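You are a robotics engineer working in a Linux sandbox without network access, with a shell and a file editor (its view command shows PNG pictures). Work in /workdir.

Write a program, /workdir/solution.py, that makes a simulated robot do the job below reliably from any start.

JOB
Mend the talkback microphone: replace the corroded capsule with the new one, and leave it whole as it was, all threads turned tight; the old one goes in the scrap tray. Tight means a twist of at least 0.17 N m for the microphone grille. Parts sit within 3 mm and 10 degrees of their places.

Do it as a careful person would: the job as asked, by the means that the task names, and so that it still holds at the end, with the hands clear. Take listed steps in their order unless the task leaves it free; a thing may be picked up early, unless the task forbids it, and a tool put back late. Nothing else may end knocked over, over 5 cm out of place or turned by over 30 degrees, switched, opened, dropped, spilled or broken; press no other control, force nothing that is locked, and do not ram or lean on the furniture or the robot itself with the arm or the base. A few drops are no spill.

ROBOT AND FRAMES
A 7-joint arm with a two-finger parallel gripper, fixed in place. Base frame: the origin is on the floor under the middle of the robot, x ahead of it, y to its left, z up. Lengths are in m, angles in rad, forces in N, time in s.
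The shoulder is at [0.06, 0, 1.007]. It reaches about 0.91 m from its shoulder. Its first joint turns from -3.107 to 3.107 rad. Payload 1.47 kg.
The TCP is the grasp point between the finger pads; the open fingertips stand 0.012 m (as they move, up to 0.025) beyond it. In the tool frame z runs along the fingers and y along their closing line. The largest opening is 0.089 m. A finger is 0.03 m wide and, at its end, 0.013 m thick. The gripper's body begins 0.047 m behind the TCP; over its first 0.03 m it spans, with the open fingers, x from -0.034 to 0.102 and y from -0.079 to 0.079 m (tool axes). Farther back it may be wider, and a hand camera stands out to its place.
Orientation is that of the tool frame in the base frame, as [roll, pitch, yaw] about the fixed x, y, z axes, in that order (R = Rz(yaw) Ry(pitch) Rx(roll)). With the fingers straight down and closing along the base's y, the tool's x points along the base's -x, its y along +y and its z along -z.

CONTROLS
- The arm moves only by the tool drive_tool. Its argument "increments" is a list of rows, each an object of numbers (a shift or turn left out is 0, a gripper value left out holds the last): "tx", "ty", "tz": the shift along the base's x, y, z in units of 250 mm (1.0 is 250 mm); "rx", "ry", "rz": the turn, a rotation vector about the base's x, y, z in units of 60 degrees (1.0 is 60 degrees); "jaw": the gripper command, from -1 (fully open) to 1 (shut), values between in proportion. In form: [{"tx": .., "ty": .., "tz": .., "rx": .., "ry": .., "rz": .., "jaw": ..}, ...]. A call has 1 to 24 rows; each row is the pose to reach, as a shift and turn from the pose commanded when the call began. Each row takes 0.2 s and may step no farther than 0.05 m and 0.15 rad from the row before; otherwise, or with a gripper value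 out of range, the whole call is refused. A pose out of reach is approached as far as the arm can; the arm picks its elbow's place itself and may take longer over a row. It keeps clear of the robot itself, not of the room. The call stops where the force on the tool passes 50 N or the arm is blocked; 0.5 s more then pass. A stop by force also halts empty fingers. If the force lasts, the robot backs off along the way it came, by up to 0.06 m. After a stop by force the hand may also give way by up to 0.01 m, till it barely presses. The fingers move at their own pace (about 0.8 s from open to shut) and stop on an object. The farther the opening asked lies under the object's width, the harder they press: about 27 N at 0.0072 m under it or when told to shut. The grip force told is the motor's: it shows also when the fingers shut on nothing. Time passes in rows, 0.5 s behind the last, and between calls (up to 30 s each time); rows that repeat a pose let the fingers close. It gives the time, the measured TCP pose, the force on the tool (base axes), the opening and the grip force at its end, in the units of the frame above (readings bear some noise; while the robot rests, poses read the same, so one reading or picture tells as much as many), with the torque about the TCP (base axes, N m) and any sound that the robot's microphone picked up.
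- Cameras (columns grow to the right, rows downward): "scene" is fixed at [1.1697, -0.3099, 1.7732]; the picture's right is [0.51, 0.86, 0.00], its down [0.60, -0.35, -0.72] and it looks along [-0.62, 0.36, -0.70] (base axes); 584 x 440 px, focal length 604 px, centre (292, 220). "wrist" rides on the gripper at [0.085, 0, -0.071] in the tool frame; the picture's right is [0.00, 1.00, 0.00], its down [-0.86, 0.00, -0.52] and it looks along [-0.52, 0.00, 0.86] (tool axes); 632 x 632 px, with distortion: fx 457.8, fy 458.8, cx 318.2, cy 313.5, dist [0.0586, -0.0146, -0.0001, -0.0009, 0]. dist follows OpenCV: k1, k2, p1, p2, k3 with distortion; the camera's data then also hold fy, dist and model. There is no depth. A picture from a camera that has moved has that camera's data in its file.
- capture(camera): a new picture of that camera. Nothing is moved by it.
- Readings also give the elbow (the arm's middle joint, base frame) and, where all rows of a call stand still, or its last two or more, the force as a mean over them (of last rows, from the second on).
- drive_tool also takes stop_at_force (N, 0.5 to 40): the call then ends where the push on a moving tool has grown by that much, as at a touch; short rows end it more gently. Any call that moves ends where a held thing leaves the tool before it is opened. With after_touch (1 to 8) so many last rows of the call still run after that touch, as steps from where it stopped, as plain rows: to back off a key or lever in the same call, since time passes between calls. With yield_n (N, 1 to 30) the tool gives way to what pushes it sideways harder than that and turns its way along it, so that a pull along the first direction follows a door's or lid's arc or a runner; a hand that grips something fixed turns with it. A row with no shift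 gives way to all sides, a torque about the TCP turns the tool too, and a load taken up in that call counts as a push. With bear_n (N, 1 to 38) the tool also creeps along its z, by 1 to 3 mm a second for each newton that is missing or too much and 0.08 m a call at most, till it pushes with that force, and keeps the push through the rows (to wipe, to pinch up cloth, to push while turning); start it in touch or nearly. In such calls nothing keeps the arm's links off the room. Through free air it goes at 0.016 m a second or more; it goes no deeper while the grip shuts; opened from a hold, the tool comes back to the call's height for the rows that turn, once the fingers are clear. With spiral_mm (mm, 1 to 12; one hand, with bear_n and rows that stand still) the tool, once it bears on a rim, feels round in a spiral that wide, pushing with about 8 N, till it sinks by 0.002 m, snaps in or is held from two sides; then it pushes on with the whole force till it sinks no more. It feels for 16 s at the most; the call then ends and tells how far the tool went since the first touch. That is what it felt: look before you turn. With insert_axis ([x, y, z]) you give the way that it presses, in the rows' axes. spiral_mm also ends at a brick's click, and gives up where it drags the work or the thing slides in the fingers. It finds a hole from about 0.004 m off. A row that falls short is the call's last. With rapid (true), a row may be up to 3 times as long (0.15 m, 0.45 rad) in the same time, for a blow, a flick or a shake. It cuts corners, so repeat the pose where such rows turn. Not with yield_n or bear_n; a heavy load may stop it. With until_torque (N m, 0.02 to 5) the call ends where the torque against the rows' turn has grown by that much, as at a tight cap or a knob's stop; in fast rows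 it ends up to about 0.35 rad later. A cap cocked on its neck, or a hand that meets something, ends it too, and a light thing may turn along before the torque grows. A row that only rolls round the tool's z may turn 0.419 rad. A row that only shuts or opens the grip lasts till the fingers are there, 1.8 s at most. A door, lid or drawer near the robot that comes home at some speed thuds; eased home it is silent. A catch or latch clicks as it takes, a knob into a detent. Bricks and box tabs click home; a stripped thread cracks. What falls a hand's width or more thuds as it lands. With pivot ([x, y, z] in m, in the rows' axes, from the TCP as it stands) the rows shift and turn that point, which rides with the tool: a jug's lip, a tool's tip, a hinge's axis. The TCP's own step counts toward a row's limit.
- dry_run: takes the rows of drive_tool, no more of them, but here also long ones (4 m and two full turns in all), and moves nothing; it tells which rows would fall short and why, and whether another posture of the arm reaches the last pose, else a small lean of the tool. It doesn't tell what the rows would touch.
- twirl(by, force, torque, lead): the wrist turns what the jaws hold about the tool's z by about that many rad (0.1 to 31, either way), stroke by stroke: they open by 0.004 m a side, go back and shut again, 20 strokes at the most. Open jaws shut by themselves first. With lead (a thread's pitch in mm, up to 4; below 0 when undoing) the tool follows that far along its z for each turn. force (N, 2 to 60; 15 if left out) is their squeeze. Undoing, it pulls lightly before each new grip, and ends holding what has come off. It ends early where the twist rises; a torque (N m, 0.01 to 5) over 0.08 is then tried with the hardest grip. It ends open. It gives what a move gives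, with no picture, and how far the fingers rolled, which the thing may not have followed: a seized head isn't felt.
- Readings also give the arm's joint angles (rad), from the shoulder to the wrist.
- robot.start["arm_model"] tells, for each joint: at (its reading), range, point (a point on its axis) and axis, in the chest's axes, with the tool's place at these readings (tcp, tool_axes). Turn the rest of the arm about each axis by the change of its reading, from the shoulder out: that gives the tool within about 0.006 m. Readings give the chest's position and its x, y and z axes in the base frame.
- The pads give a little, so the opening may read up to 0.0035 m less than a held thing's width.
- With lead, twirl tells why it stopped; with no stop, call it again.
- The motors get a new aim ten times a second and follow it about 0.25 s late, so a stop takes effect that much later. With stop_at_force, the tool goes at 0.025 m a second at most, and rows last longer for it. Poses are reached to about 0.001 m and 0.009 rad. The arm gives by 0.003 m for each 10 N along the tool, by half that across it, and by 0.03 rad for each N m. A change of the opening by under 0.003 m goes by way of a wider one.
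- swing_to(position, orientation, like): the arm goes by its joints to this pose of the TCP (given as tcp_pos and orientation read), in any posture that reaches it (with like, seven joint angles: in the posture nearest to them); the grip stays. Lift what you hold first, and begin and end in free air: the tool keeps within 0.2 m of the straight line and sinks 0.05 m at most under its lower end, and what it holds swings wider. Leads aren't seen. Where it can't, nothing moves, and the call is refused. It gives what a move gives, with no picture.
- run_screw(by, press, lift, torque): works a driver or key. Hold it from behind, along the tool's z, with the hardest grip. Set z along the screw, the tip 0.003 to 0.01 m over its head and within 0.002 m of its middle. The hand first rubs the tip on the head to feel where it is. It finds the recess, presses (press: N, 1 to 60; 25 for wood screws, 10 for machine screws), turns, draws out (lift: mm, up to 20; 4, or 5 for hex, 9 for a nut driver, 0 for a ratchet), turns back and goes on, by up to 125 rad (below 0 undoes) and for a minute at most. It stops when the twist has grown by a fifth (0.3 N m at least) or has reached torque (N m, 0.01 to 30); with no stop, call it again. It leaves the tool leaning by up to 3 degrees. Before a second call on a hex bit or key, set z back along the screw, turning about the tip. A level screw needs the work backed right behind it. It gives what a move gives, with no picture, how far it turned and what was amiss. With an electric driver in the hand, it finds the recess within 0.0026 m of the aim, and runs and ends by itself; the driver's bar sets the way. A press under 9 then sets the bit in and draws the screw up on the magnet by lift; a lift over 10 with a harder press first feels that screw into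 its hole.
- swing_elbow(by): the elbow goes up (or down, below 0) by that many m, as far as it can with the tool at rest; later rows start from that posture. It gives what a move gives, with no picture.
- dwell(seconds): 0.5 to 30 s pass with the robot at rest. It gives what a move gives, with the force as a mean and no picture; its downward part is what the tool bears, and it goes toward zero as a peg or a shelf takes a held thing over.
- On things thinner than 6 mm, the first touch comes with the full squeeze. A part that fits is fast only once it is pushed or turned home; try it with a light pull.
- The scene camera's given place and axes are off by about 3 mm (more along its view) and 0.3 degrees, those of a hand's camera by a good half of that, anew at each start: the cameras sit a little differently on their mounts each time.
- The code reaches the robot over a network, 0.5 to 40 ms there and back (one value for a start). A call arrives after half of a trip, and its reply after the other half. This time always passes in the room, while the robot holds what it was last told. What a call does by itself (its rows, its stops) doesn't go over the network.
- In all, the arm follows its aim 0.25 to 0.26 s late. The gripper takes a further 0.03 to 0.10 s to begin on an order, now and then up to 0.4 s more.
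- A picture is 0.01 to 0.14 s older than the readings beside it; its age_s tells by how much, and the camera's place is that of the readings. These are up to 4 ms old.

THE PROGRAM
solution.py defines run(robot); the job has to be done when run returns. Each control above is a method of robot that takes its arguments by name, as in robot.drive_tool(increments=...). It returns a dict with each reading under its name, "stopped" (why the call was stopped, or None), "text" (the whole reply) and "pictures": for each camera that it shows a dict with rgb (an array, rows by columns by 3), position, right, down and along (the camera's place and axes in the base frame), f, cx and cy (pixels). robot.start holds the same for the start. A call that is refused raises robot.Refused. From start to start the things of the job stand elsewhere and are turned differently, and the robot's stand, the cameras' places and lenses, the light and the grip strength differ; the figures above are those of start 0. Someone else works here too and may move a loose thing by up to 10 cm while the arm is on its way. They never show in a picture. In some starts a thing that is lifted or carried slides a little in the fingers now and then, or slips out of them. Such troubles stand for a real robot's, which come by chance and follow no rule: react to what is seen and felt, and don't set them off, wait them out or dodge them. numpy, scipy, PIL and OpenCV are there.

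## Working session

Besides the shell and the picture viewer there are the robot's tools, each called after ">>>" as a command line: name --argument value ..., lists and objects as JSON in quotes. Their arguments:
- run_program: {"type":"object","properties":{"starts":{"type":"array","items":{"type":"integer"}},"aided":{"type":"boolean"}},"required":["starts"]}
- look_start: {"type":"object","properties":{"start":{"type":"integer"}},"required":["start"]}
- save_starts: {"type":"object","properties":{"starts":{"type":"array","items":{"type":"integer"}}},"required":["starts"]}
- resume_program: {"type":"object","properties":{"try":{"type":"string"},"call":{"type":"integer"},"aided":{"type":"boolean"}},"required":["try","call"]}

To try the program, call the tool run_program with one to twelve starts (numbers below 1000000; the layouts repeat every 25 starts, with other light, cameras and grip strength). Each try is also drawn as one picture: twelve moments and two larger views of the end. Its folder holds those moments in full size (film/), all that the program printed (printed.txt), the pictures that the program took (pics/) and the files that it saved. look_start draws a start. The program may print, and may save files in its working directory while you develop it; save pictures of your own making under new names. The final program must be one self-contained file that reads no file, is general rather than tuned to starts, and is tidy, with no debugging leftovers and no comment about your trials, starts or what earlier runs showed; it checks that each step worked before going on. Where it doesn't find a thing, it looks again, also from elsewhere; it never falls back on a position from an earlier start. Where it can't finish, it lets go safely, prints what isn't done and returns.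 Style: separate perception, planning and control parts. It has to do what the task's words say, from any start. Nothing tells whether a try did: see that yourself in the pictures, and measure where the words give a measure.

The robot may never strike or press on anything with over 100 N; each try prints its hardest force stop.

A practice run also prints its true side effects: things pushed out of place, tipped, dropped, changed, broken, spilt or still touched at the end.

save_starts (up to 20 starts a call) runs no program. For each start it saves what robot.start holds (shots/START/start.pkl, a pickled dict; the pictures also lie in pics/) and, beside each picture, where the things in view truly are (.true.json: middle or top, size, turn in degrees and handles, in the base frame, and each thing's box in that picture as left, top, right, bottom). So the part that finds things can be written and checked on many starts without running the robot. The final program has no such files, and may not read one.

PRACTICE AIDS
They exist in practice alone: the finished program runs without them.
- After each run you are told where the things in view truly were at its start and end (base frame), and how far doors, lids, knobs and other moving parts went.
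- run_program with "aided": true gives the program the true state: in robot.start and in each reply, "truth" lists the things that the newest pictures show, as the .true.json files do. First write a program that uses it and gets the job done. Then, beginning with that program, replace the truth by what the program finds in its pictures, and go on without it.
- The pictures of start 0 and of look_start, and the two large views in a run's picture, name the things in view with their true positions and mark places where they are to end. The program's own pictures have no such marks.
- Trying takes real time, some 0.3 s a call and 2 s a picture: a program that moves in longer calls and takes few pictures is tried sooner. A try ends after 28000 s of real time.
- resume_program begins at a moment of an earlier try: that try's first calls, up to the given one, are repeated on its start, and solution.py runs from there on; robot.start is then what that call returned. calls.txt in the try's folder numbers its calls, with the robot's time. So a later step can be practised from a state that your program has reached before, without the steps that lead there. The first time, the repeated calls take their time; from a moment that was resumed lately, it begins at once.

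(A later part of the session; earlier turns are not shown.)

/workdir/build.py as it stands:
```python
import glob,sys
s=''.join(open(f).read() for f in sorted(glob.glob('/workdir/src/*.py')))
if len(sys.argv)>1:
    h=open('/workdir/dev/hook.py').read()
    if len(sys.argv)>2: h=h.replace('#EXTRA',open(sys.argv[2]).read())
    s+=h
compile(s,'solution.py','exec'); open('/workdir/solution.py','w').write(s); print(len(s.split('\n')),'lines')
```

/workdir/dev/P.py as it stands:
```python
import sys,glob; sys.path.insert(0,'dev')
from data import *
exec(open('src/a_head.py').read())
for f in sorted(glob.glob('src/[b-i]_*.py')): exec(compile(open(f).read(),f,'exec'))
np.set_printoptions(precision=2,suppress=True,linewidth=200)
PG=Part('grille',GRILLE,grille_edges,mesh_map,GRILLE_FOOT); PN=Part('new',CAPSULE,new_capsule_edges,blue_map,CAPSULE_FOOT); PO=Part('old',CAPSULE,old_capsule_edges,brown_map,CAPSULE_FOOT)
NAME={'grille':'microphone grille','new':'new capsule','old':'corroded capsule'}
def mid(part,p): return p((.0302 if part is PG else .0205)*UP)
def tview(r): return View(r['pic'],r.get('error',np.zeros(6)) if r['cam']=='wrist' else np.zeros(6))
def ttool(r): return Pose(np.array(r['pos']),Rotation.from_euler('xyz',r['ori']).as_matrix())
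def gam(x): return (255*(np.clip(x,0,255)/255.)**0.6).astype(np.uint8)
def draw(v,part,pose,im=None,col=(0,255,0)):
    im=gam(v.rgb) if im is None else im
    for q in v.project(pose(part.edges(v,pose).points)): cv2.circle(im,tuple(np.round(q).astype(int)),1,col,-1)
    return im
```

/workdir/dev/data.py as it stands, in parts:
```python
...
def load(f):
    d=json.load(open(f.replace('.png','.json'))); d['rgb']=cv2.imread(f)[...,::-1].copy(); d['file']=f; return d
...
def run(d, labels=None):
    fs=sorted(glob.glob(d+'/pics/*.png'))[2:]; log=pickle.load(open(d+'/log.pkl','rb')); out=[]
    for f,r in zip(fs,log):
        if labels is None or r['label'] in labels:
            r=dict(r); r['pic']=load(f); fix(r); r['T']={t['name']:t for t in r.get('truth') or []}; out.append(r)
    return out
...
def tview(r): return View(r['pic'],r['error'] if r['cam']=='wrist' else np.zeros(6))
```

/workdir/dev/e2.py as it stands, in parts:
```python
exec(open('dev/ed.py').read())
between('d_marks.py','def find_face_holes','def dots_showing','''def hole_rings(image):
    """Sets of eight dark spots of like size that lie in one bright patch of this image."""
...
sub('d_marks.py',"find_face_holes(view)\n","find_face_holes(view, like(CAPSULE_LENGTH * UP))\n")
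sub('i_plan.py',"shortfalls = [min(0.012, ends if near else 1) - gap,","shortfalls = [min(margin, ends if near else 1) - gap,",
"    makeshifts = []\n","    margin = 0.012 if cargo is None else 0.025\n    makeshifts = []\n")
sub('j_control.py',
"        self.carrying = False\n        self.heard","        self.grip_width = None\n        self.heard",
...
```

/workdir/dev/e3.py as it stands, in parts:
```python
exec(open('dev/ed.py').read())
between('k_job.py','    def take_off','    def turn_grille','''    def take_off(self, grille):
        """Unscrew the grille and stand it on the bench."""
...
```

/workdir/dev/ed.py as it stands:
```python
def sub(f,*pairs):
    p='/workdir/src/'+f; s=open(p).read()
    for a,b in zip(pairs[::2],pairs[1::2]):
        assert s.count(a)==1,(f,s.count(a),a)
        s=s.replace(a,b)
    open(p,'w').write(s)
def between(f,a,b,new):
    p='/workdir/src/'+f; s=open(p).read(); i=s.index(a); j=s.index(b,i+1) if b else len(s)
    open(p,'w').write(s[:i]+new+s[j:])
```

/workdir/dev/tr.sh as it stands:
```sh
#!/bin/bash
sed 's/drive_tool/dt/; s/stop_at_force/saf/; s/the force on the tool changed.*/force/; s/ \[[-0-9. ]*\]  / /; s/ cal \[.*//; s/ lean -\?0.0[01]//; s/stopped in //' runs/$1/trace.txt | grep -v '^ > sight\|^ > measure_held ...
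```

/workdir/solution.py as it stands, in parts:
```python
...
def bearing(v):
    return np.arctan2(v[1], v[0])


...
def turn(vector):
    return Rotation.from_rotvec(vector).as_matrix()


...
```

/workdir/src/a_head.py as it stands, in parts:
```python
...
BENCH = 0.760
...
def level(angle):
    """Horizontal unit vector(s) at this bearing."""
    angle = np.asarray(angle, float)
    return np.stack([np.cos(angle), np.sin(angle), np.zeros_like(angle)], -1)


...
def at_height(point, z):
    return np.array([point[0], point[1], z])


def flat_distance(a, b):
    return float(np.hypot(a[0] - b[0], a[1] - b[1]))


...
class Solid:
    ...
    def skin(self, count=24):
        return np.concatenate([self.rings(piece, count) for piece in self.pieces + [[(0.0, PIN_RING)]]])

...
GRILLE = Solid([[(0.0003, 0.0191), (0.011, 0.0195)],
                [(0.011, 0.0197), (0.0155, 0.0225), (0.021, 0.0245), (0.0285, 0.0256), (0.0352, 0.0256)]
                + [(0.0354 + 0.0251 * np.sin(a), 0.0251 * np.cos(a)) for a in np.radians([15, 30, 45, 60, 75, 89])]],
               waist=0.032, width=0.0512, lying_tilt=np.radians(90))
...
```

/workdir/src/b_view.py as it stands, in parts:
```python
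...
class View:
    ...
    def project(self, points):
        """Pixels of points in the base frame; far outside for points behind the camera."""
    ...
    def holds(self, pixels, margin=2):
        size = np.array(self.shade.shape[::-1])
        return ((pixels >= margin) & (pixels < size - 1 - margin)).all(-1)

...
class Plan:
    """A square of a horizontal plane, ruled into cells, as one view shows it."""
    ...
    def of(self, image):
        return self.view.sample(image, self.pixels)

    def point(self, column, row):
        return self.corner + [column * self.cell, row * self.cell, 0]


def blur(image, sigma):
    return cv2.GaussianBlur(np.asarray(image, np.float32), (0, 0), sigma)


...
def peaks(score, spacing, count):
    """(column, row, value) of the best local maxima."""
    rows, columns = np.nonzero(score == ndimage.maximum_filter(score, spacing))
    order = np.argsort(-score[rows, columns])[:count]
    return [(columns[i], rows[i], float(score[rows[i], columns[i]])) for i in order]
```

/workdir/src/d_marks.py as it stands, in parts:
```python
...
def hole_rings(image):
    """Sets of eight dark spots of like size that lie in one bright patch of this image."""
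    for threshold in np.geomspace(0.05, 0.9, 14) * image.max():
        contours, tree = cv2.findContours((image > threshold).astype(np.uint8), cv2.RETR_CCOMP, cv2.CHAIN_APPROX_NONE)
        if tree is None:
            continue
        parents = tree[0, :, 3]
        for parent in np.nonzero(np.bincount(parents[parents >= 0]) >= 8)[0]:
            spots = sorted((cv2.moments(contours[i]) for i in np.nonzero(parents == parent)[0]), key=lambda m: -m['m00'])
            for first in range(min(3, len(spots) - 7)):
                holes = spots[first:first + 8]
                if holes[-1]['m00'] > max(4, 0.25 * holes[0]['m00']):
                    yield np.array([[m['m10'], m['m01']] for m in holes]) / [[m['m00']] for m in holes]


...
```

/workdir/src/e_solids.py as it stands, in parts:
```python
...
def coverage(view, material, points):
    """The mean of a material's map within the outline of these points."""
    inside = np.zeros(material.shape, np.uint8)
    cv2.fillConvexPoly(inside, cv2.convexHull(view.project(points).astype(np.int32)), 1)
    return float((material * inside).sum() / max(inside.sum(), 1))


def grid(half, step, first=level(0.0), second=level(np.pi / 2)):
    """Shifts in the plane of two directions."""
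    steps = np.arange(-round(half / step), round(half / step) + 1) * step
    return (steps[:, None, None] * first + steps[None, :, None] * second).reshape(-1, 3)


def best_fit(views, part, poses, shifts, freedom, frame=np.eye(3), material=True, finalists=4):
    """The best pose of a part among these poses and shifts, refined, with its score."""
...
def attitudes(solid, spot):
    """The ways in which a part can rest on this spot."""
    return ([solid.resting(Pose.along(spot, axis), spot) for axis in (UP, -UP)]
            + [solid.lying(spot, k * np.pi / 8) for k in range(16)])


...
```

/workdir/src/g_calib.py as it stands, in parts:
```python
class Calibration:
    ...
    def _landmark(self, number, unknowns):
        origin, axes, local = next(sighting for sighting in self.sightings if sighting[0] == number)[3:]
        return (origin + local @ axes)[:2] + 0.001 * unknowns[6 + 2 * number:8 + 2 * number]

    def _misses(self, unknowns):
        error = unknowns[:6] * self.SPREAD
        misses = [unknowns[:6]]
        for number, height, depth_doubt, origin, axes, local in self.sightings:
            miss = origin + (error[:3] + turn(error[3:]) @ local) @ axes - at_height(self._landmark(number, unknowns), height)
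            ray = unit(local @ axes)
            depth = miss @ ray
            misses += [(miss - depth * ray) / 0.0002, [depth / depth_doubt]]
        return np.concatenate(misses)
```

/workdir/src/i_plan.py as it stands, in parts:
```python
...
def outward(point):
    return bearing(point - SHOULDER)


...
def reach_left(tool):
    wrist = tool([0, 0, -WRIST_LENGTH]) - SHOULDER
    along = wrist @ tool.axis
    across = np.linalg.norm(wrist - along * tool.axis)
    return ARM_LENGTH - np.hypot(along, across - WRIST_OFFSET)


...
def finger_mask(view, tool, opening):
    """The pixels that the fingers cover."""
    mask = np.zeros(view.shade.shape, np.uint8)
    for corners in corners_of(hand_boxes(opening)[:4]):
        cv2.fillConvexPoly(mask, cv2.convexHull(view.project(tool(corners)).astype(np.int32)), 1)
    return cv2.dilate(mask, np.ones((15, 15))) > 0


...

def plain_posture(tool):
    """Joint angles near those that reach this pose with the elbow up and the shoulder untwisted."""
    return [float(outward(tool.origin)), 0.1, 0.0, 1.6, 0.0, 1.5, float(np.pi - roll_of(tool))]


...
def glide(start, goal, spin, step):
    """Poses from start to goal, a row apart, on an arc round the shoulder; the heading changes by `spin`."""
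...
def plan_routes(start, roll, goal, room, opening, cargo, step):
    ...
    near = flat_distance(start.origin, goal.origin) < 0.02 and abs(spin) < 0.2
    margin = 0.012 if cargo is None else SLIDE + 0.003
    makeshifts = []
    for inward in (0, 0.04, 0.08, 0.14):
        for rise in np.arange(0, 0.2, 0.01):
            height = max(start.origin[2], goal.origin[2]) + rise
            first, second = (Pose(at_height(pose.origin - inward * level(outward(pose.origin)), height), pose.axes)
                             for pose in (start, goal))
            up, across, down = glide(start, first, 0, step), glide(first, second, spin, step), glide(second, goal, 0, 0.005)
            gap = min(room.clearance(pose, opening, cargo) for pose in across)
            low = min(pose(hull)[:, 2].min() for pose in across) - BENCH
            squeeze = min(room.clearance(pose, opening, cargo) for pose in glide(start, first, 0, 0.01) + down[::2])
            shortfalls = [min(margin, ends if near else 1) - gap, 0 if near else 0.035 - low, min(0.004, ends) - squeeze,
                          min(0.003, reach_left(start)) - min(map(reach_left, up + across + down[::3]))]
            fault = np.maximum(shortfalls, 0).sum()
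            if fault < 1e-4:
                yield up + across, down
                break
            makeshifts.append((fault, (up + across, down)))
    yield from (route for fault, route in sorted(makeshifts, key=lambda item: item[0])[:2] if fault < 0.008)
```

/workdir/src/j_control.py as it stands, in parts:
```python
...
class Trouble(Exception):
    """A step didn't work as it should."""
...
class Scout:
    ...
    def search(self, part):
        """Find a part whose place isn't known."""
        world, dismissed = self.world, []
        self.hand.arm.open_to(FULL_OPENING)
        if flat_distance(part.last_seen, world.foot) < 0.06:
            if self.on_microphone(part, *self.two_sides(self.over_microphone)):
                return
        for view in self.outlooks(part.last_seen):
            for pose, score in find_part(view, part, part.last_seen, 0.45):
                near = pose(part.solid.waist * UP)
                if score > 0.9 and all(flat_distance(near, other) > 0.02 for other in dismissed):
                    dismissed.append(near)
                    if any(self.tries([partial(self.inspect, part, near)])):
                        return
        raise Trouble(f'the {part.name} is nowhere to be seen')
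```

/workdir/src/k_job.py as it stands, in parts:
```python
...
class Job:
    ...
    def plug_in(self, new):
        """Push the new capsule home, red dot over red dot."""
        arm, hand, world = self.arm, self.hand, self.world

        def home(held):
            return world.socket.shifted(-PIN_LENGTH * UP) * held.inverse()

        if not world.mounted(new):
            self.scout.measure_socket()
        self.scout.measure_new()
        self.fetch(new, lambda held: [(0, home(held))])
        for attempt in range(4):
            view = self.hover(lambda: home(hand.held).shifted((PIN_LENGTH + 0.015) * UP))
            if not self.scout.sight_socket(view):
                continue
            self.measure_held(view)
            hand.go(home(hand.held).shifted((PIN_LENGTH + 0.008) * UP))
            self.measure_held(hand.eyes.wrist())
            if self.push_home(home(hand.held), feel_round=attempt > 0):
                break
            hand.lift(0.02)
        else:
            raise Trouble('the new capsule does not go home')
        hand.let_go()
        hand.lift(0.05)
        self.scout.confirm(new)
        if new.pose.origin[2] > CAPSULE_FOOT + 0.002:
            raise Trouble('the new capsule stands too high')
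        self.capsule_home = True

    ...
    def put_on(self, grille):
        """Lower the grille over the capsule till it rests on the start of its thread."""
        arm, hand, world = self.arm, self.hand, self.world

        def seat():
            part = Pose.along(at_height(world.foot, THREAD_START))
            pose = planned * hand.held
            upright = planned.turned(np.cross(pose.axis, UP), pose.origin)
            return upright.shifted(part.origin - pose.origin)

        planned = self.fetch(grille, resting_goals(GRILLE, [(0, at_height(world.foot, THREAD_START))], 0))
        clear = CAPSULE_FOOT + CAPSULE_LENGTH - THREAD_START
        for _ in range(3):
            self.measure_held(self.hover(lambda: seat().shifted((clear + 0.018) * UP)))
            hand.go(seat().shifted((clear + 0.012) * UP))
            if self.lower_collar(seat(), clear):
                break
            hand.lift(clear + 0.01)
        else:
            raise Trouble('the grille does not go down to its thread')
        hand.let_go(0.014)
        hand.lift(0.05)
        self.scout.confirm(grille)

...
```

```bash
cd /workdir; cat dev/data.py | head -40; cat > dev/tsearch.py <<'E'
exec(open('dev/P.py').read())
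import re,pickle
from multiprocessing import Pool
def cands(v,part,near):
    width=part.solid.width
    plan = Plan(v, at_height(near, BENCH + 0.025), .45, 0.003)
    m=part.material(v, at_height(near, BENCH))
    material = plan.of(m) * plan.seen
    patch = blur(material, width / 4 / plan.cell) - 0.8 * blur(material, width / plan.cell)
    out=[]
    for c,r,val in peaks(patch,int(width/plan.cell)+1,10):
        if val>0.02:
            poses=attitudes(part.solid,at_height(plan.point(c,r),BENCH))
            pose,s=best_fit([v],part,poses,grid(.02,.002),[0.003,0.003,0.002,0.05,0.05,0.2])
            cov=coverage(v,m,pose(part.solid.skin()))
            raw=best_fit([v],part,poses,grid(.02,.002),[0.003,0.003,0.002,0.05,0.05,0.2],material=False)
            out.append((val,s,cov,mid(part,pose),raw[1],mid(part,raw[0])))
    return out
def one(d):
    R=run(d); lines=open(d+'/trace.txt').read().split('\n'); cur=None; out=[]; n=0; ins=False
    for l in lines:
        if l.startswith('=='): cur=l[10:] if l.startswith('== search') else None; ins=False
        if l.startswith(' > inspect'): ins=True
        if l.startswith(' < inspect') or l.startswith(' !  inspect'): ins=False
        m=re.match(r'   pic (\d+)',l)
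        if m and cur=='grille' and not ins and n<14:
            k=int(m[1]); r=R[k-2]
            if r['pos'][2]<.98: continue
            n+=1; v=tview(r); t=[x for x in r['truth'] or [] if x['name']=='microphone grille']
            c=np.array(t[0]['centre']) if t else None
            vis=c is not None and v.holds(v.project(c),20) and not finger_mask(v,ttool(r),r['width'])[tuple(v.project(c).astype(int)[::-1])]
            out.append((d,k,c,vis,cands(v,PG,r['pos']+0.05*level(outward(r['pos'])))))
    return out
if __name__=='__main__':
    ds=[d for d in sorted(glob.glob('runs/0[23]*')) if glob.glob(d+'/trace.txt') and 'search grille' in open(d+'/trace.txt').read() and glob.glob(d+'/log.pkl')]
    print(len(ds))
    with Pool(2) as p: O=sum(p.map(one,ds,1),[])
    pickle.dump(O,open('dev/tsearch.pkl','wb'))
    for d,k,c,vis,C in O:
        tr=[x for x in C if c is not None and flat_distance(x[3],c)<.025]; fa=[x for x in C if not(c is not None and flat_distance(x[3],c)<.025)]
        print(d[5:],k,vis,'true',[tuple(np.round([x[0],x[1],x[2],x[4]],2).tolist()) for x in tr[:1]],'false raw',np.round(sorted([x[4] for x in fa])[::-1][:3],2))
E
time python3 dev/tsearch.py
```

```text
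import glob, pickle, json, numpy as np, cv2
def load(f):
    d=json.load(open(f.replace('.png','.json'))); d['rgb']=cv2.imread(f)[...,::-1].copy(); d['file']=f; return d
def fix(r):
    from scipy.spatial.transform import Rotation as R
    if r['cam']=='wrist': r['pic']['position']=np.array(r['pos'])+R.from_euler('xyz',r['ori']).apply([.085,0,-.071])
def run(d, labels=None):
    fs=sorted(glob.glob(d+'/pics/*.png'))[2:]; log=pickle.load(open(d+'/log.pkl','rb')); out=[]
    for f,r in zip(fs,log):
        if labels is None or r['label'] in labels:
            r=dict(r); r['pic']=load(f); fix(r); r['T']={t['name']:t for t in r.get('truth') or []}; out.append(r)
    return out
def runs(pat, labels=None):
    for d in sorted(x for x in glob.glob('runs/'+pat) if glob.glob(x+'/log.pkl')):
        yield d.split('/')[-1], run(d,labels)
def shots(n=40):
    for s in range(n):
        d=pickle.load(open(f'shots/{s}/start.pkl','rb'))
        T={t['name']:t for t in json.load(open(f'shots/{s}/pics/000_scene.true.json'))['things']}
        yield s,d,T
def tile(ims,cols,out='dev/s.png'):
    ims=list(ims); h=max(i.shape[0] for i in ims); w=max(i.shape[1] for i in ims); o=[]
    for i in ims:
        if i.ndim==2: i=np.dstack([i]*3)
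        b=np.zeros((h,w,3),np.uint8); b[:i.shape[0],:i.shape[1]]=i; o.append(b)
    while len(o)%cols: o.append(np.zeros_like(o[0]))
    cv2.imwrite(out,np.vstack([np.hstack(o[i:i+cols]) for i in range(0,len(o),cols)])[...,::-1])
def rec(d,k):
    """record of 'pic k' in trace.txt"""
    return run('runs/'+d)[k-2]
def tview(r): return View(r['pic'],r['error'] if r['cam']=='wrist' else np.zeros(6))
15
027_start5 24 True true [(0.75, 1.86, 0.79, 1.4)] false raw [0.62 0.57 0.56]
030_start0 22 True true [] false raw [0.66 0.57 0.57]
030_start0 23 True true [(0.46, 1.61, 0.45, 1.36)] false raw [0.6  0.57 0.44]
030_start19 26 True true [(0.63, 1.74, 0.68, 1.38)] false raw [0.6 0.6 0.5]
030_start24 20 True true [(0.54, 1.7, 0.51, 1.4)] false raw [0.63 0.62 0.6 ]
030_start4 20 True true [(0.63, 1.74, 0.58, 1.4)] false raw [0.55 0.52 0.42]
031_start28 8 True true [(0.37, 1.49, 0.33, 1.29)] false raw [0.74 0.66 0.66]
031_start28 9 True true [(0.61, 1.62, 0.7, 1.25)] false raw [0.59 0.57 0.54]
031_start29 8 True true [(0.4, 0.79, 0.27, 0.68)] false raw [0.63 0.54 0.52]
031_start29 9 False true [] false raw [0.92 0.58 0.49]
031_start29 10 False true [] false raw [0.9  0.52 0.5 ]
031_start29 13 True true [(0.44, 0.96, 0.3, 0.79)] false raw [0.52 0.5  0.5 ]
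031_start29 14 False true [(0.4, 0.71, 0.26, 0.63)] false raw [0.61 0.49 0.49]
031_start29 15 False true [] false raw [0.87 0.62 0.61]
031_start29 16 False true [] false raw [0.55 0.44 0.43]
031_start29 17 False true [] false raw [0.63 0.44 0.43]
031_start29 19 True true [(0.42, 0.75, 0.26, 0.61)] false raw [0.6  0.57 0.55]
031_start29 20 False true [] false raw [0.93 0.59 0.42]
031_start29 21 False true [] false raw [1.01 0.56 0.49]
031_start29 24 True true [(0.45, 0.96, 0.29, 0.79)] false raw [0.51 0.5  0.49]
031_start29 25 False true [(0.37, 0.73, 0.26, 0.63)] false raw [0.61 0.59 0.52]
031_start29 26 False true [] false raw [0.62 0.59 0.55]
031_start30 21 True true [] false raw [0.54 0.51 0.47]
031_start30 22 True true [(0.21, 1.53, 0.21, 1.4)] false raw [0.57 0.54 0.47]
032_start36 10 True true [] false raw [0.62 0.59 0.55]
032_start36 11 False true [] false raw [0.66 0.61 0.58]
032_start36 12 True true [(0.59, 1.12, 0.6, 0.8)] false raw [0.72 0.5  0.41]
033_start34 38 True true [(0.52, 1.72, 0.54, 1.43)] false raw [0.57 0.52 0.49]
033_start36 9 True true [(0.51, 1.28, 0.57, 0.98)] false raw [0.62 0.6  0.58]
033_start36 25 True true [(0.56, 1.27, 0.46, 1.01)] false raw [0.56 0.54 0.5 ]
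033_start37 27 True true [(0.54, 1.63, 0.53, 1.32)] false raw [0.61 0.61 0.55]
034_start27 7 True true [(0.51, 0.8, 0.36, 0.68)] false raw [0.6  0.54 0.49]
034_start27 8 True true [(0.52, 1.42, 0.52, 1.09)] false raw [0.8  0.64 0.58]
034_start30 9 True true [] false raw [0.55 0.52 0.5 ]
034_start30 10 False true [] false raw [1.19 0.56 0.5 ]
034_start30 13 False true [] false raw [0.65 0.57 0.46]
034_start30 14 True true [] false raw [0.62 0.5  0.49]
034_start30 15 False true [] false raw [0.69 0.65 0.55]
034_start30 16 False true [] false raw [0.71 0.48 0.47]
034_start30 18 False true [] false raw [0.42 0.41 0.38]
034_start30 19 False true [] false raw [0.69 0.62 0.56]
034_start30 22 True true [] false raw [0.54 0.53 0.49]
034_start30 23 False true [] false raw [1.14 0.54 0.47]
034_start30 26 False true [] false raw [0.66 0.57 0.47]
034_start30 27 True true [] false raw [0.65 0.51 0.5 ]
034_start30 28 False true [] false raw [0.69 0.67 0.5 ]
034_start30 29 False true [] false raw [0.71 0.5  0.47]
real	4m45.280s
user	7m41.938s
sys	0m1.592s
```

```bash
cd /workdir; cat > dev/tball.py <<'E'
exec(open('dev/P.py').read())
import pickle
from multiprocessing import Pool
def ring_scores(plan, radius, orders):
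    down, right = np.gradient(blur(plan.of(plan.view.shade), 1.0))
    slope = -(right + 1j * down)
    strength = plan.seen * np.abs(slope) / (np.abs(slope) + 0.02)
    span = np.arange(-int(radius / plan.cell) - 4, int(radius / plan.cell) + 5)
    spokes = span[None] + 1j * span[:, None]
    ring = np.exp(-0.5 * ((np.abs(spokes) - radius / plan.cell) / 0.8) ** 2)
    return sum(cv2.filter2D((strength * part(order * np.angle(slope))).astype(np.float32), -1,
                            ring * part(order * np.angle(spokes)) / ring.sum() / len(orders), borderType=cv2.BORDER_CONSTANT)
               for order, part in itertools.product(orders, (np.cos, np.sin)))
def one(o):
    d,k,c,vis,C=o; r=run(d)[k-2]; v=tview(r); near=r['pos']+0.05*level(outward(r['pos']))
    plan=Plan(v,at_height(near,BENCH+.028),.45,.0025)
    out=[]
    for col,row,val in peaks(ring_scores(plan,.027,(2,4)),21,4):
        pose,s=best_fit([v],PG,attitudes(GRILLE,at_height(plan.point(col,row),BENCH)),grid(.02,.002),[0.003,0.003,0.002,0.05,0.05,0.2],material=False)
        out.append(('T' if c is not None and flat_distance(mid(PG,pose),c)<.025 else 'f')+' %.2f %.2f'%(val,s))
    return d[5:],k,bool(vis),out
if __name__=='__main__':
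    O=pickle.load(open('dev/tsearch.pkl','rb'))
    O=[o for o in O if o[3] or 'start30' in o[0]]
    with Pool(2) as p:
        for x in p.map(one,O,1): print(*x)
E
time python3 dev/tball.py
```

```text
027_start5 24 True ['T 0.77 1.42', 'f 0.41 0.53', 'f 0.37 0.43', 'f 0.36 0.36']
030_start0 22 True ['T 0.55 1.38', 'f 0.35 0.52', 'f 0.33 0.48', 'f 0.31 0.31']
030_start0 23 True ['T 0.55 1.36', 'f 0.36 0.46', 'f 0.27 0.61', 'f 0.26 0.72']
030_start19 26 True ['T 0.58 1.40', 'f 0.38 0.42', 'f 0.36 0.56', 'f 0.33 0.42']
030_start24 20 True ['T 0.59 1.40', 'f 0.37 0.33', 'f 0.36 0.52', 'f 0.34 0.29']
030_start4 20 True ['T 0.64 1.40', 'f 0.35 0.59', 'f 0.34 0.31', 'f 0.31 0.48']
031_start28 8 True ['T 0.51 1.30', 'f 0.41 0.67', 'f 0.37 0.33', 'f 0.33 0.50']
031_start28 9 True ['T 0.54 1.24', 'f 0.37 0.54', 'f 0.31 0.20', 'f 0.28 0.60']
031_start29 8 True ['f 0.42 0.47', 'f 0.35 0.51', 'f 0.33 0.41', 'f 0.30 0.55']
031_start29 13 True ['f 0.34 0.47', 'f 0.32 0.28', 'f 0.31 0.40', 'f 0.30 0.29']
031_start29 19 True ['f 0.40 0.44', 'f 0.34 0.45', 'f 0.33 0.39', 'f 0.31 0.54']
031_start29 24 True ['f 0.33 0.48', 'f 0.32 0.29', 'f 0.30 0.32', 'f 0.29 0.52']
031_start30 21 True ['T 0.71 1.34', 'f 0.37 0.45', 'f 0.36 0.37', 'f 0.34 0.37']
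031_start30 22 True ['T 0.74 1.40', 'f 0.37 0.53', 'f 0.37 0.46', 'f 0.32 0.27']
032_start36 10 True ['f 0.34 0.45', 'f 0.33 0.37', 'f 0.32 0.59', 'f 0.32 0.35']
032_start36 12 True ['f 0.43 0.48', 'f 0.39 0.35', 'T 0.33 0.81', 'f 0.32 0.30']
033_start34 38 True ['T 0.54 1.43', 'f 0.43 0.40', 'f 0.40 0.55', 'f 0.36 0.50']
033_start36 9 True ['f 0.33 0.36', 'T 0.33 0.98', 'f 0.33 0.58', 'f 0.32 0.33']
033_start36 25 True ['T 0.36 0.88', 'f 0.36 0.57', 'f 0.34 0.37', 'f 0.32 0.58']
033_start37 27 True ['T 0.69 1.32', 'f 0.36 0.55', 'f 0.33 0.55', 'f 0.27 0.51']
034_start27 7 True ['T 0.47 0.99', 'f 0.38 0.39', 'f 0.35 0.34', 'f 0.34 0.39']
034_start27 8 True ['T 0.49 0.99', 'f 0.44 0.67', 'f 0.41 0.44', 'f 0.35 0.41']
034_start30 9 True ['T 0.40 0.58', 'f 0.34 0.42', 'f 0.33 0.34', 'f 0.31 0.42']
034_start30 10 False ['f 0.56 1.17', 'f 0.37 0.56', 'f 0.35 0.38', 'f 0.33 0.26']
034_start30 13 False ['f 0.36 0.51', 'f 0.29 0.28', 'T 0.28 0.49', 'f 0.27 0.66']
034_start30 14 True ['T 0.40 0.59', 'f 0.40 0.36', 'f 0.34 0.36', 'f 0.33 0.42']
034_start30 15 False ['f 0.42 0.58', 'f 0.40 0.56', 'f 0.38 0.70', 'f 0.35 0.50']
034_start30 16 False ['f 0.35 0.31', 'f 0.32 0.41', 'f 0.32 0.54', 'f 0.32 0.52']
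034_start30 18 False ['T 0.27 0.81', 'f 0.25 0.48', 'f 0.24 0.35', 'f 0.23 0.53']
034_start30 19 False ['f 0.43 0.54', 'f 0.29 0.31', 'f 0.29 0.33', 'f 0.28 0.37']
034_start30 22 True ['T 0.39 0.59', 'f 0.34 0.43', 'f 0.34 0.39', 'f 0.33 0.35']
034_start30 23 False ['f 0.53 1.14', 'f 0.37 0.55', 'f 0.34 0.39', 'f 0.33 0.27']
034_start30 26 False ['f 0.36 0.50', 'T 0.29 0.54', 'f 0.29 0.45', 'f 0.28 0.47']
034_start30 27 True ['T 0.39 0.58', 'f 0.37 0.35', 'f 0.34 0.36', 'f 0.34 0.38']
034_start30 28 False ['f 0.42 0.58', 'f 0.38 0.57', 'f 0.36 0.69', 'f 0.35 0.52']
034_start30 29 False ['f 0.34 0.33', 'f 0.32 0.63', 'f 0.32 0.52', 'f 0.31 0.45']
real	0m57.830s
user	1m49.817s
sys	0m2.621s
```

```bash
cd /workdir; cat > dev/e1.py <<'E'
exec(open('dev/ed.py').read())
sub('i_plan.py','''def plain_posture(tool):''','''def next_round(centre, point):
    """Where to search when nothing showed round the point: a fifth of a circle on."""
    return centre + 0.2 * level(bearing(point - centre) + 2 * np.pi / 5)


def plain_posture(tool):''')
sub('j_control.py','''                        return
        raise Trouble(f'the {part.name} is nowhere to be seen')''','''                        return
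        part.last_seen = next_round(world.foot, part.last_seen)
        raise Trouble(f'the {part.name} is nowhere to be seen')''')
sub('g_calib.py','''            miss = origin + (error[:3] + turn(error[3:]) @ local) @ axes - at_height(self._landmark(number, unknowns), height)
''','''            landmark = at_height(self._landmark(number, unknowns), height)
            miss = origin + (error[:3] + turn(error[3:]) @ local) @ axes - landmark
''')
sub('d_marks.py','''            spots = sorted((cv2.moments(contours[i]) for i in np.nonzero(parents == parent)[0]), key=lambda m: -m['m00'])
''','''            spots = [cv2.moments(contours[i]) for i in np.nonzero(parents == parent)[0]]
            spots.sort(key=lambda m: -m['m00'])
''')
sub('i_plan.py','''            up, across, down = glide(start, first, 0, step), glide(first, second, spin, step), glide(second, goal, 0, 0.005)
''','''            up, across = glide(start, first, 0, step), glide(first, second, spin, step)
            down = glide(second, goal, 0, 0.005)
''','''            shortfalls = [min(margin, ends if near else 1) - gap, 0 if near else 0.035 - low, min(0.004, ends) - squeeze,
                          min(0.003, reach_left(start)) - min(map(reach_left, up + across + down[::3]))]
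''','''            reach = min(map(reach_left, up + across + down[::3]))
            shortfalls = [min(margin, ends if near else 1) - gap, 0 if near else 0.035 - low,
                          min(0.004, ends) - squeeze, min(0.003, reach_left(start)) - reach]
''')
E
python3 dev/e1.py; python3 build.py; cat > dev/lint.py <<'E'
import ast,re,collections
s=open('solution.py').read(); t=ast.parse(s)
loads=collections.Counter(); defs=[]
for n in ast.walk(t):
    if isinstance(n,ast.Name) and isinstance(n.ctx,ast.Load): loads[n.id]+=1
    if isinstance(n,ast.Attribute):
        if isinstance(n.ctx,ast.Load): loads[n.attr]+=1
        else: defs.append((n.attr,n.lineno))
    if isinstance(n,(ast.FunctionDef,ast.ClassDef)): defs.append((n.name,n.lineno))
    if isinstance(n,(ast.Import,ast.ImportFrom)): defs+=[(a.asname or a.name,n.lineno) for a in n.names]
for n in t.body:
    if isinstance(n,ast.Assign): defs+=[(x.id,n.lineno) for x in n.targets if isinstance(x,ast.Name)]
print('unused',[d for d in defs if not loads[d[0]] and not d[0].startswith('__')])
for f in ast.walk(t):
    if isinstance(f,ast.FunctionDef):
        L={n.id for n in ast.walk(f) if isinstance(n,ast.Name) and isinstance(n.ctx,ast.Load)}
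        S={n.id for n in ast.walk(f) if isinstance(n,ast.Name) and isinstance(n.ctx,ast.Store)}|{a.arg for a in f.args.args}
        u=[x for x in S-L if x not in('_','self')]
        if u: print('local',f.name,u)
lines=s.split('\n')
print('long',[(i+1,len(l)) for i,l in enumerate(lines) if len(l)>120])
print('trail',[i+1 for i,l in enumerate(lines) if l!=l.rstrip()], 'blank3',[s[:m.start()].count('\n') for m in re.finditer(r'\n\n\n\n',s)])
for i,l in enumerate(lines):
    if re.match(r'(def|class|@)',l) and not lines[i-1].startswith('@') and not (lines[i-1]=='' and lines[i-2]==''): print('gap',i+1,l[:40],'|',lines[i-2][:20])
print([ (i+1,l.strip()[:90]) for i,l in enumerate(lines) if '#' in l and '---' not in l])
E
python3 dev/lint.py
```

```text
2123 lines
unused []
local plug_in ['arm']
local put_on ['arm']
long []
trail [] blank3 []
gap 176 class View: | # ------------------
gap 1257 class Trouble(Exception): | # ------------------
[(20, '# The bench and the parts.  Heights on a part count from its own foot.'), (49, '# The robot.'), (55, 'SLIDE = 0.022  # how far a held part may slide in the fingers'), (173, '# Perception'), (871, '# Planning'), (1254, '# Control'), (1794, '# The job'), (1879, '# Taking and putting down.'), (1930, '# The steps of the repair.')]
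```

```bash
cd /workdir; cat > dev/e2.py <<'E'
exec(open('dev/ed.py').read())
sub('k_job.py','''red dot over red dot."""
        arm, hand, world = self.arm, self.hand, self.world''','''red dot over red dot."""
        hand, world = self.hand, self.world''','''start of its thread."""
        arm, hand, world = self.arm, self.hand, self.world''','''start of its thread."""
        hand, world = self.hand, self.world''')
E
python3 dev/e2.py; sed -i 's/^# -\{74\}$/&/' src/*.py; python3 build.py; python3 dev/lint.py | head -4; grep -n -A3 '^# Planning\|^# The job$\|^# Control\|^# Perception' solution.py | head -24; python3 dev/mkdrop.py 30:g:1:0.012 39:g:2:0.03 32:g:1:0.04 && python3 build.py dev dev/extra.py
```

```text
2123 lines
unused []
long []
trail [] blank3 []
gap 176 class View: | # ------------------
173:# Perception
174-# --------------------------------------------------------------------------
175-
176-class View:
--
871:# Planning
872-# --------------------------------------------------------------------------
873-
874-ROLL_MARGIN = 0.5
--
1254:# Control
1255-# --------------------------------------------------------------------------
1256-
1257-class Trouble(Exception):
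--
1794:# The job
1795-# --------------------------------------------------------------------------
1796-
1797-STROKE = 2 * (np.pi - ROLL_MARGIN) - 0.1
2203 lines
```

>>> run_program --starts '[30,39,32]' --aided true

```text
start 30: the program ran to its end; ended at 751 s after 456 calls; force stops 0; side effects: none; picture: runs/035_start30/film.png
truly, at the start (base frame, m): talkback microphone middle [0.567, 0.272, 0.812], turned -88.0 degrees; new capsule middle [0.417, 0.345, 0.786], turned -92.0 degrees; microphone grille middle [0.567, 0.272, 0.884], turned -88.0 degrees; talk scrap top [0.463, 0.126, 0.764], turned -67.0 degrees; white capsule block middle [0.417, 0.345, 0.767], turned -112.0 degrees; scrap tray middle [0.463, 0.126, 0.773], turned -67.0 degrees
truly, at the end (base frame, m): talkback microphone middle [0.567, 0.272, 0.812], turned -88.0 degrees; new capsule middle [0.567, 0.272, 0.878], turned -88.0 degrees; microphone grille middle [0.97, 0.203, 0.786], turned -152.0 degrees; corroded capsule middle [0.463, 0.13, 0.784], turned -137.0 degrees; talk scrap top [0.463, 0.126, 0.764], turned -67.0 degrees; white capsule block middle [0.417, 0.345, 0.767], turned -112.0 degrees; scrap tray middle [0.463, 0.126, 0.773], turned -67.0 degrees; tester key middle [0.789, 0.316, 0.782], slid to -0.0 (shut 0.0, open 0.002); duster middle [0.762, 0.142, 0.76]; battery tester middle [0.801, 0.341, 0.775], turned 0.0 degrees; charger switch middle [0.778, 0.528, 0.789], turned to -12.0 degrees (shut -12.0, open 12.0); desk lamp middle [0.921, 0.15, 0.988], turned -120.0 degrees
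truly, parts that move: spring contact slides from 0 (shut) to 3 (open) mm: -0 at the start, -0 to -0 on the way, -0 at the end; tester key slides from 0 (shut) to 2 (open) mm: -0 at the start, -0 to -0 on the way, -0 at the end; charger switch turns from -12 (shut) to 12 (open) degrees: -12 at the start, -12 to -12 on the way, -12 at the end; desk lamp switch slides from 0 (shut) to 2 (open) mm: -0 at the start, -0 to -0 on the way, -0 at the end
Trouble: the part slipped out of the fingers
FORCED DROP g 1 0.012
Trouble: the part slipped out of the fingers
Trouble: the grille is nowhere to be seen
Trouble: the grille is nowhere to be seen
Trouble: the grille is nowhere to be seen
Trouble: the grille is nowhere to be seen
Trouble: the grille is nowhere to be seen
Not done: the grille is not screwed on tight.
surve take_ searc take_ searc searc searc searc searc scrap plug_ T -0.00 turned None sim 751 cpu 133 pics 64

start 39: the program ran to its end; ended at 436 s after 279 calls; force stops 0; side effects: none; picture: runs/035_start39/film.png
truly, at the start (base frame, m): talkback microphone middle [0.659, 0.255, 0.812], turned -82.0 degrees; new capsule middle [0.59, 0.418, 0.786], turned -103.0 degrees; microphone grille middle [0.659, 0.255, 0.884], turned -82.0 degrees; talk scrap top [0.596, 0.068, 0.764], turned -91.0 degrees; scrap tray middle [0.596, 0.068, 0.773], turned -91.0 degrees
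truly, at the end (base frame, m): talkback microphone middle [0.659, 0.255, 0.812], turned -82.0 degrees; microphone grille middle [0.659, 0.255, 0.884], turned 31.0 degrees; corroded capsule middle [0.599, 0.071, 0.784], turned -152.0 degrees; talk scrap top [0.596, 0.068, 0.764], turned -91.0 degrees; white capsule block middle [0.59, 0.418, 0.767], turned -123.0 degrees; scrap tray middle [0.596, 0.068, 0.773], turned -91.0 degrees; duster middle [0.912, 0.142, 0.76]
truly, parts that move: tester key slides from 0 (shut) to 2 (open) mm: -0 at the start, -0 to -0 on the way, -0 at the end; spring contact slides from 0 (shut) to 3 (open) mm: -0 at the start, -0 to -0 on the way, -0 at the end
FORCED DROP g 2 0.03
Trouble: the part slipped out of the fingers
surve take_ scrap plug_ put_o searc put_o screw T 0.28 turned 18.8 sim 436 cpu 30 pics 26

start 32: the program ran to its end; ended at 525 s after 330 calls; force stops 0; side effects: none; picture: runs/035_start32/film.png
truly, at the start (base frame, m): talkback microphone middle [0.626, 0.175, 0.812], turned -103.0 degrees; new capsule middle [0.625, 0.313, 0.786], turned -59.0 degrees; microphone grille middle [0.626, 0.175, 0.884], turned -103.0 degrees; talk scrap top [0.556, 0.0, 0.764], turned -98.0 degrees; scrap tray middle [0.556, 0.0, 0.773], turned -98.0 degrees
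truly, at the end (base frame, m): talkback microphone middle [0.628, 0.173, 0.812], turned -100.0 degrees; microphone grille middle [0.628, 0.173, 0.884], turned 14.0 degrees; corroded capsule middle [0.56, 0.003, 0.784], turned -110.0 degrees; talk scrap top [0.557, 0.0, 0.764], turned -98.0 degrees; white capsule block middle [0.625, 0.313, 0.767], turned -79.0 degrees; scrap tray middle [0.557, 0.0, 0.773], turned -98.0 degrees; tester key middle [0.888, 0.215, 0.782], slid to -0.0 (shut 0.0, open 0.002); duster middle [0.862, 0.042, 0.76]; battery tester middle [0.9, 0.24, 0.775], turned 0.0 degrees; charger switch middle [0.878, 0.428, 0.789], turned to -12.0 degrees (shut -12.0, open 12.0)
truly, parts that move: tester key slides from 0 (shut) to 2 (open) mm: -0 at the start, -0 to -0 on the way, -0 at the end; charger switch turns from -12 (shut) to 12 (open) degrees: -12 at the start, -12 to -12 on the way, -12 at the end; spring contact slides from 0 (shut) to 3 (open) mm: -0 at the start, -0 to -0 on the way, -0 at the end; desk lamp switch slides from 0 (shut) to 2 (open) mm: -0 at the start, -0 to -0 on the way, -0 at the end
FORCED DROP g 1 0.04
Trouble: the part slipped out of the fingers
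surve take_ searc scrap plug_ stand stand put_o screw T 0.24 turned 18.7 sim 525 cpu 48 pics 29
```

```bash
cd /workdir; W=150 dev/tr.sh 035_start30 | sed -n '/== take_off/,/FORCED/p' | tail -42 | cut -c1-140; grep -l 'slipped' runs/*/printed.txt | while read f; do n=$(grep -c slipped $f); m=$(grep -c FORCED $f); [ $n -gt $m ] && echo $f $n $m; done
```

```text
== search grille
   96 dt 1  [567.3 271.5 950.5] roll 5.73 F [0.0, 0.5, 0.4] Tz 0.01 w 0.0884   
   97 dt 2  [567.  271.8 949.6] roll 5.80 F [0.2, 0.4, -0.7] Tz 0.01 w 0.0884   
   98 dt 1 {'saf': 8} [567.  272.2 949.8] roll 5.79 F [-0.1, 0.2, 0.7] Tz 0.01 w 0.0884   
   pic 7
 < sight_microphone [567.1 272.3] err [0.1 0.3]
   102 dt 10  [567.5 271.2 949.8] roll 4.74 F [0.3, -0.9, 0.0] Tz -0.01 w 0.0884 
   103 dt 1 {'saf': 8} [566.8 272.5 948.5] roll 4.74 F [0.1, -0.3, 0.0] Tz -0.02 w 0.0884   
   pic 8
 < sight_microphone [567.  272.1] err [0.  0.1]
 < search at [567. 273. 858.] tilt 0.3 err [-0.1  0.5  0.9] tilt* 0 dyaw 79
== take_off grille
   110 dt 2  [567.1 271.8 949.6] roll 4.75 F [-0.4, 1.0, 0.8] Tz -0.01 w 0.0884   
   111 dt 1 {'saf': 8} [566.6 272.8 950.9] roll 4.74 F [-0.3, -1.0, 0.0] Tz 0.0 w 0.0884   
   pic 9
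 < sight_microphone [567.1 272.1] err [0.1 0.1]
   113 dt 1  [566.6 273.  950.8] roll 4.73 F [0.5, 0.1, -0.8] Tz 0.02 w 0.0656   
   118 dt 22  [567.5 271.8 950.4] roll 2.25 F [-0.4, -0.3, 0.5] Tz -0.03 w 0.0656 
   119 dt 2  [567.4 271.6 949.6] roll 2.00 F [-0.3, 0.6, 0.4] Tz 0.02 w 0.0656   
   120 dt 2 {'saf': 8} [566.7 272.  941.5] roll 2.00 F [1.1, -0.6, -0.3] Tz 0.02 w 0.0656   
   123 dt 10 {'saf': 6} [567.9 271.8 896.7] roll 2.00 F [0.0, -0.3, 0.6] Tz 0.0 w 0.0656 
   123 dt 1  [567.5 272.7 895.7] roll 2.00 F [-1.0, 0.2, 0.0] Tz -0.02 w 0.0656   
   124 dt 1  [567.5 272.5 895.6] roll 2.00 F [0.0, 0.4, 0.3] Tz -0.01 w 0.0656   
   125 dt 1  [566.9 271.3 895.7] roll 2.01 F [-0.8, 0.2, 0.8] Tz -0.03 w 0.0656   
   126 dt 1  [566.8 271.4 896.8] roll 1.99 F [1.0, -0.2, -0.2] Tz 0.01 w 0.0656   
   126 dt 1  [567.7 272.2 895.9] roll 2.00 F [0.6, -0.1, 0.4] Tz -0.01 w 0.0656   
   127 dt 1  [566.8 272.4 895.7] roll 2.00 F [0.1, 0.3, -0.6] Tz 0.0 w 0.0656   
   129 dt 1  [566.6 272.1 896. ] roll 2.00 F [-0.6, 0.0, 0.0] Tz 0.02 w 0.0483   
   130 dt 3 {'bear_n': 6} [566.6 272.1 895.9] roll 2.00 F [-3.2, -1.5, 6.4] Tz 0.02 w 0.0483   
   133 dt 10 {'until_torque': 0.15, 'bear_n': 6} [567.  272.2 895.7] roll 0.60 F [-0.1, 0.2, 5.8] Tz 0.04 w 0.0483 
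   134 dt 1  [567.1 272.2 895.7] roll 0.60 F [0.3, 0.2, -0.9] Tz -0.03 w 0.0651   
   135 dt 1  [566.7 271.9 890.9] roll 0.55 F [0.4, -0.2, 0.0] Tz -0.01 w 0.0651   
   136 dt 1  [566.5 272.7 896.8] roll 0.55 F [0.1, -0.5, -1.0] Tz 0.02 w 0.0651   
   136 dt 1  [567.2 271.7 896.3] roll 0.55 F [-0.3, 0.0, -0.4] Tz -0.02 w 0.0651   
   138 dt 1  [567.1 271.8 896.7] roll 0.55 F [-0.1, -0.5, 0.4] Tz -0.02 w 0.0492   
   139 dt 3 {'bear_n': 6} [567.2 271.8 896.7] roll 0.55 F [-1.9, -1.3, 4.9] Tz 0.07 w 0.0492   
   143 dt 13 {'until_torque': 0.2, 'bear_n': 6} [567.9 272.2 896.7] roll 5.73 F [0.2, 0.2, 4.4] Tz 0.03 w 0.0486 
   143 dt 1  [567.9 272.2 896.7] roll 5.73 F [0.8, -0.1, 2.5] Tz -0.02 w 0.0486   
   145 dt 6 {'saf': 8} [567.6 272.  906.9] roll 5.73 F [-0.5, -0.7, -0.8] Tz 0.02 w 0.0486 
   wrench [0.2 0.6 0. ] 0.005
   150 dt 10 {'saf': 8} [568.  272.5 947. ] roll 5.73 F [-0.7, -0.3, -0.8] Tz 0.0 w 0.0486 
FORCED DROP
runs/019_start14/printed.txt 1 0
runs/019_start24/printed.txt 1 0
runs/027_start5/printed.txt 1 0
runs/035_start30/printed.txt 2 1
```

```bash
cd /workdir; python3 build.py; grep -c 'DEV HOOK\|FORCED\|truth\|open(' solution.py
```

```text
2123 lines
0
```

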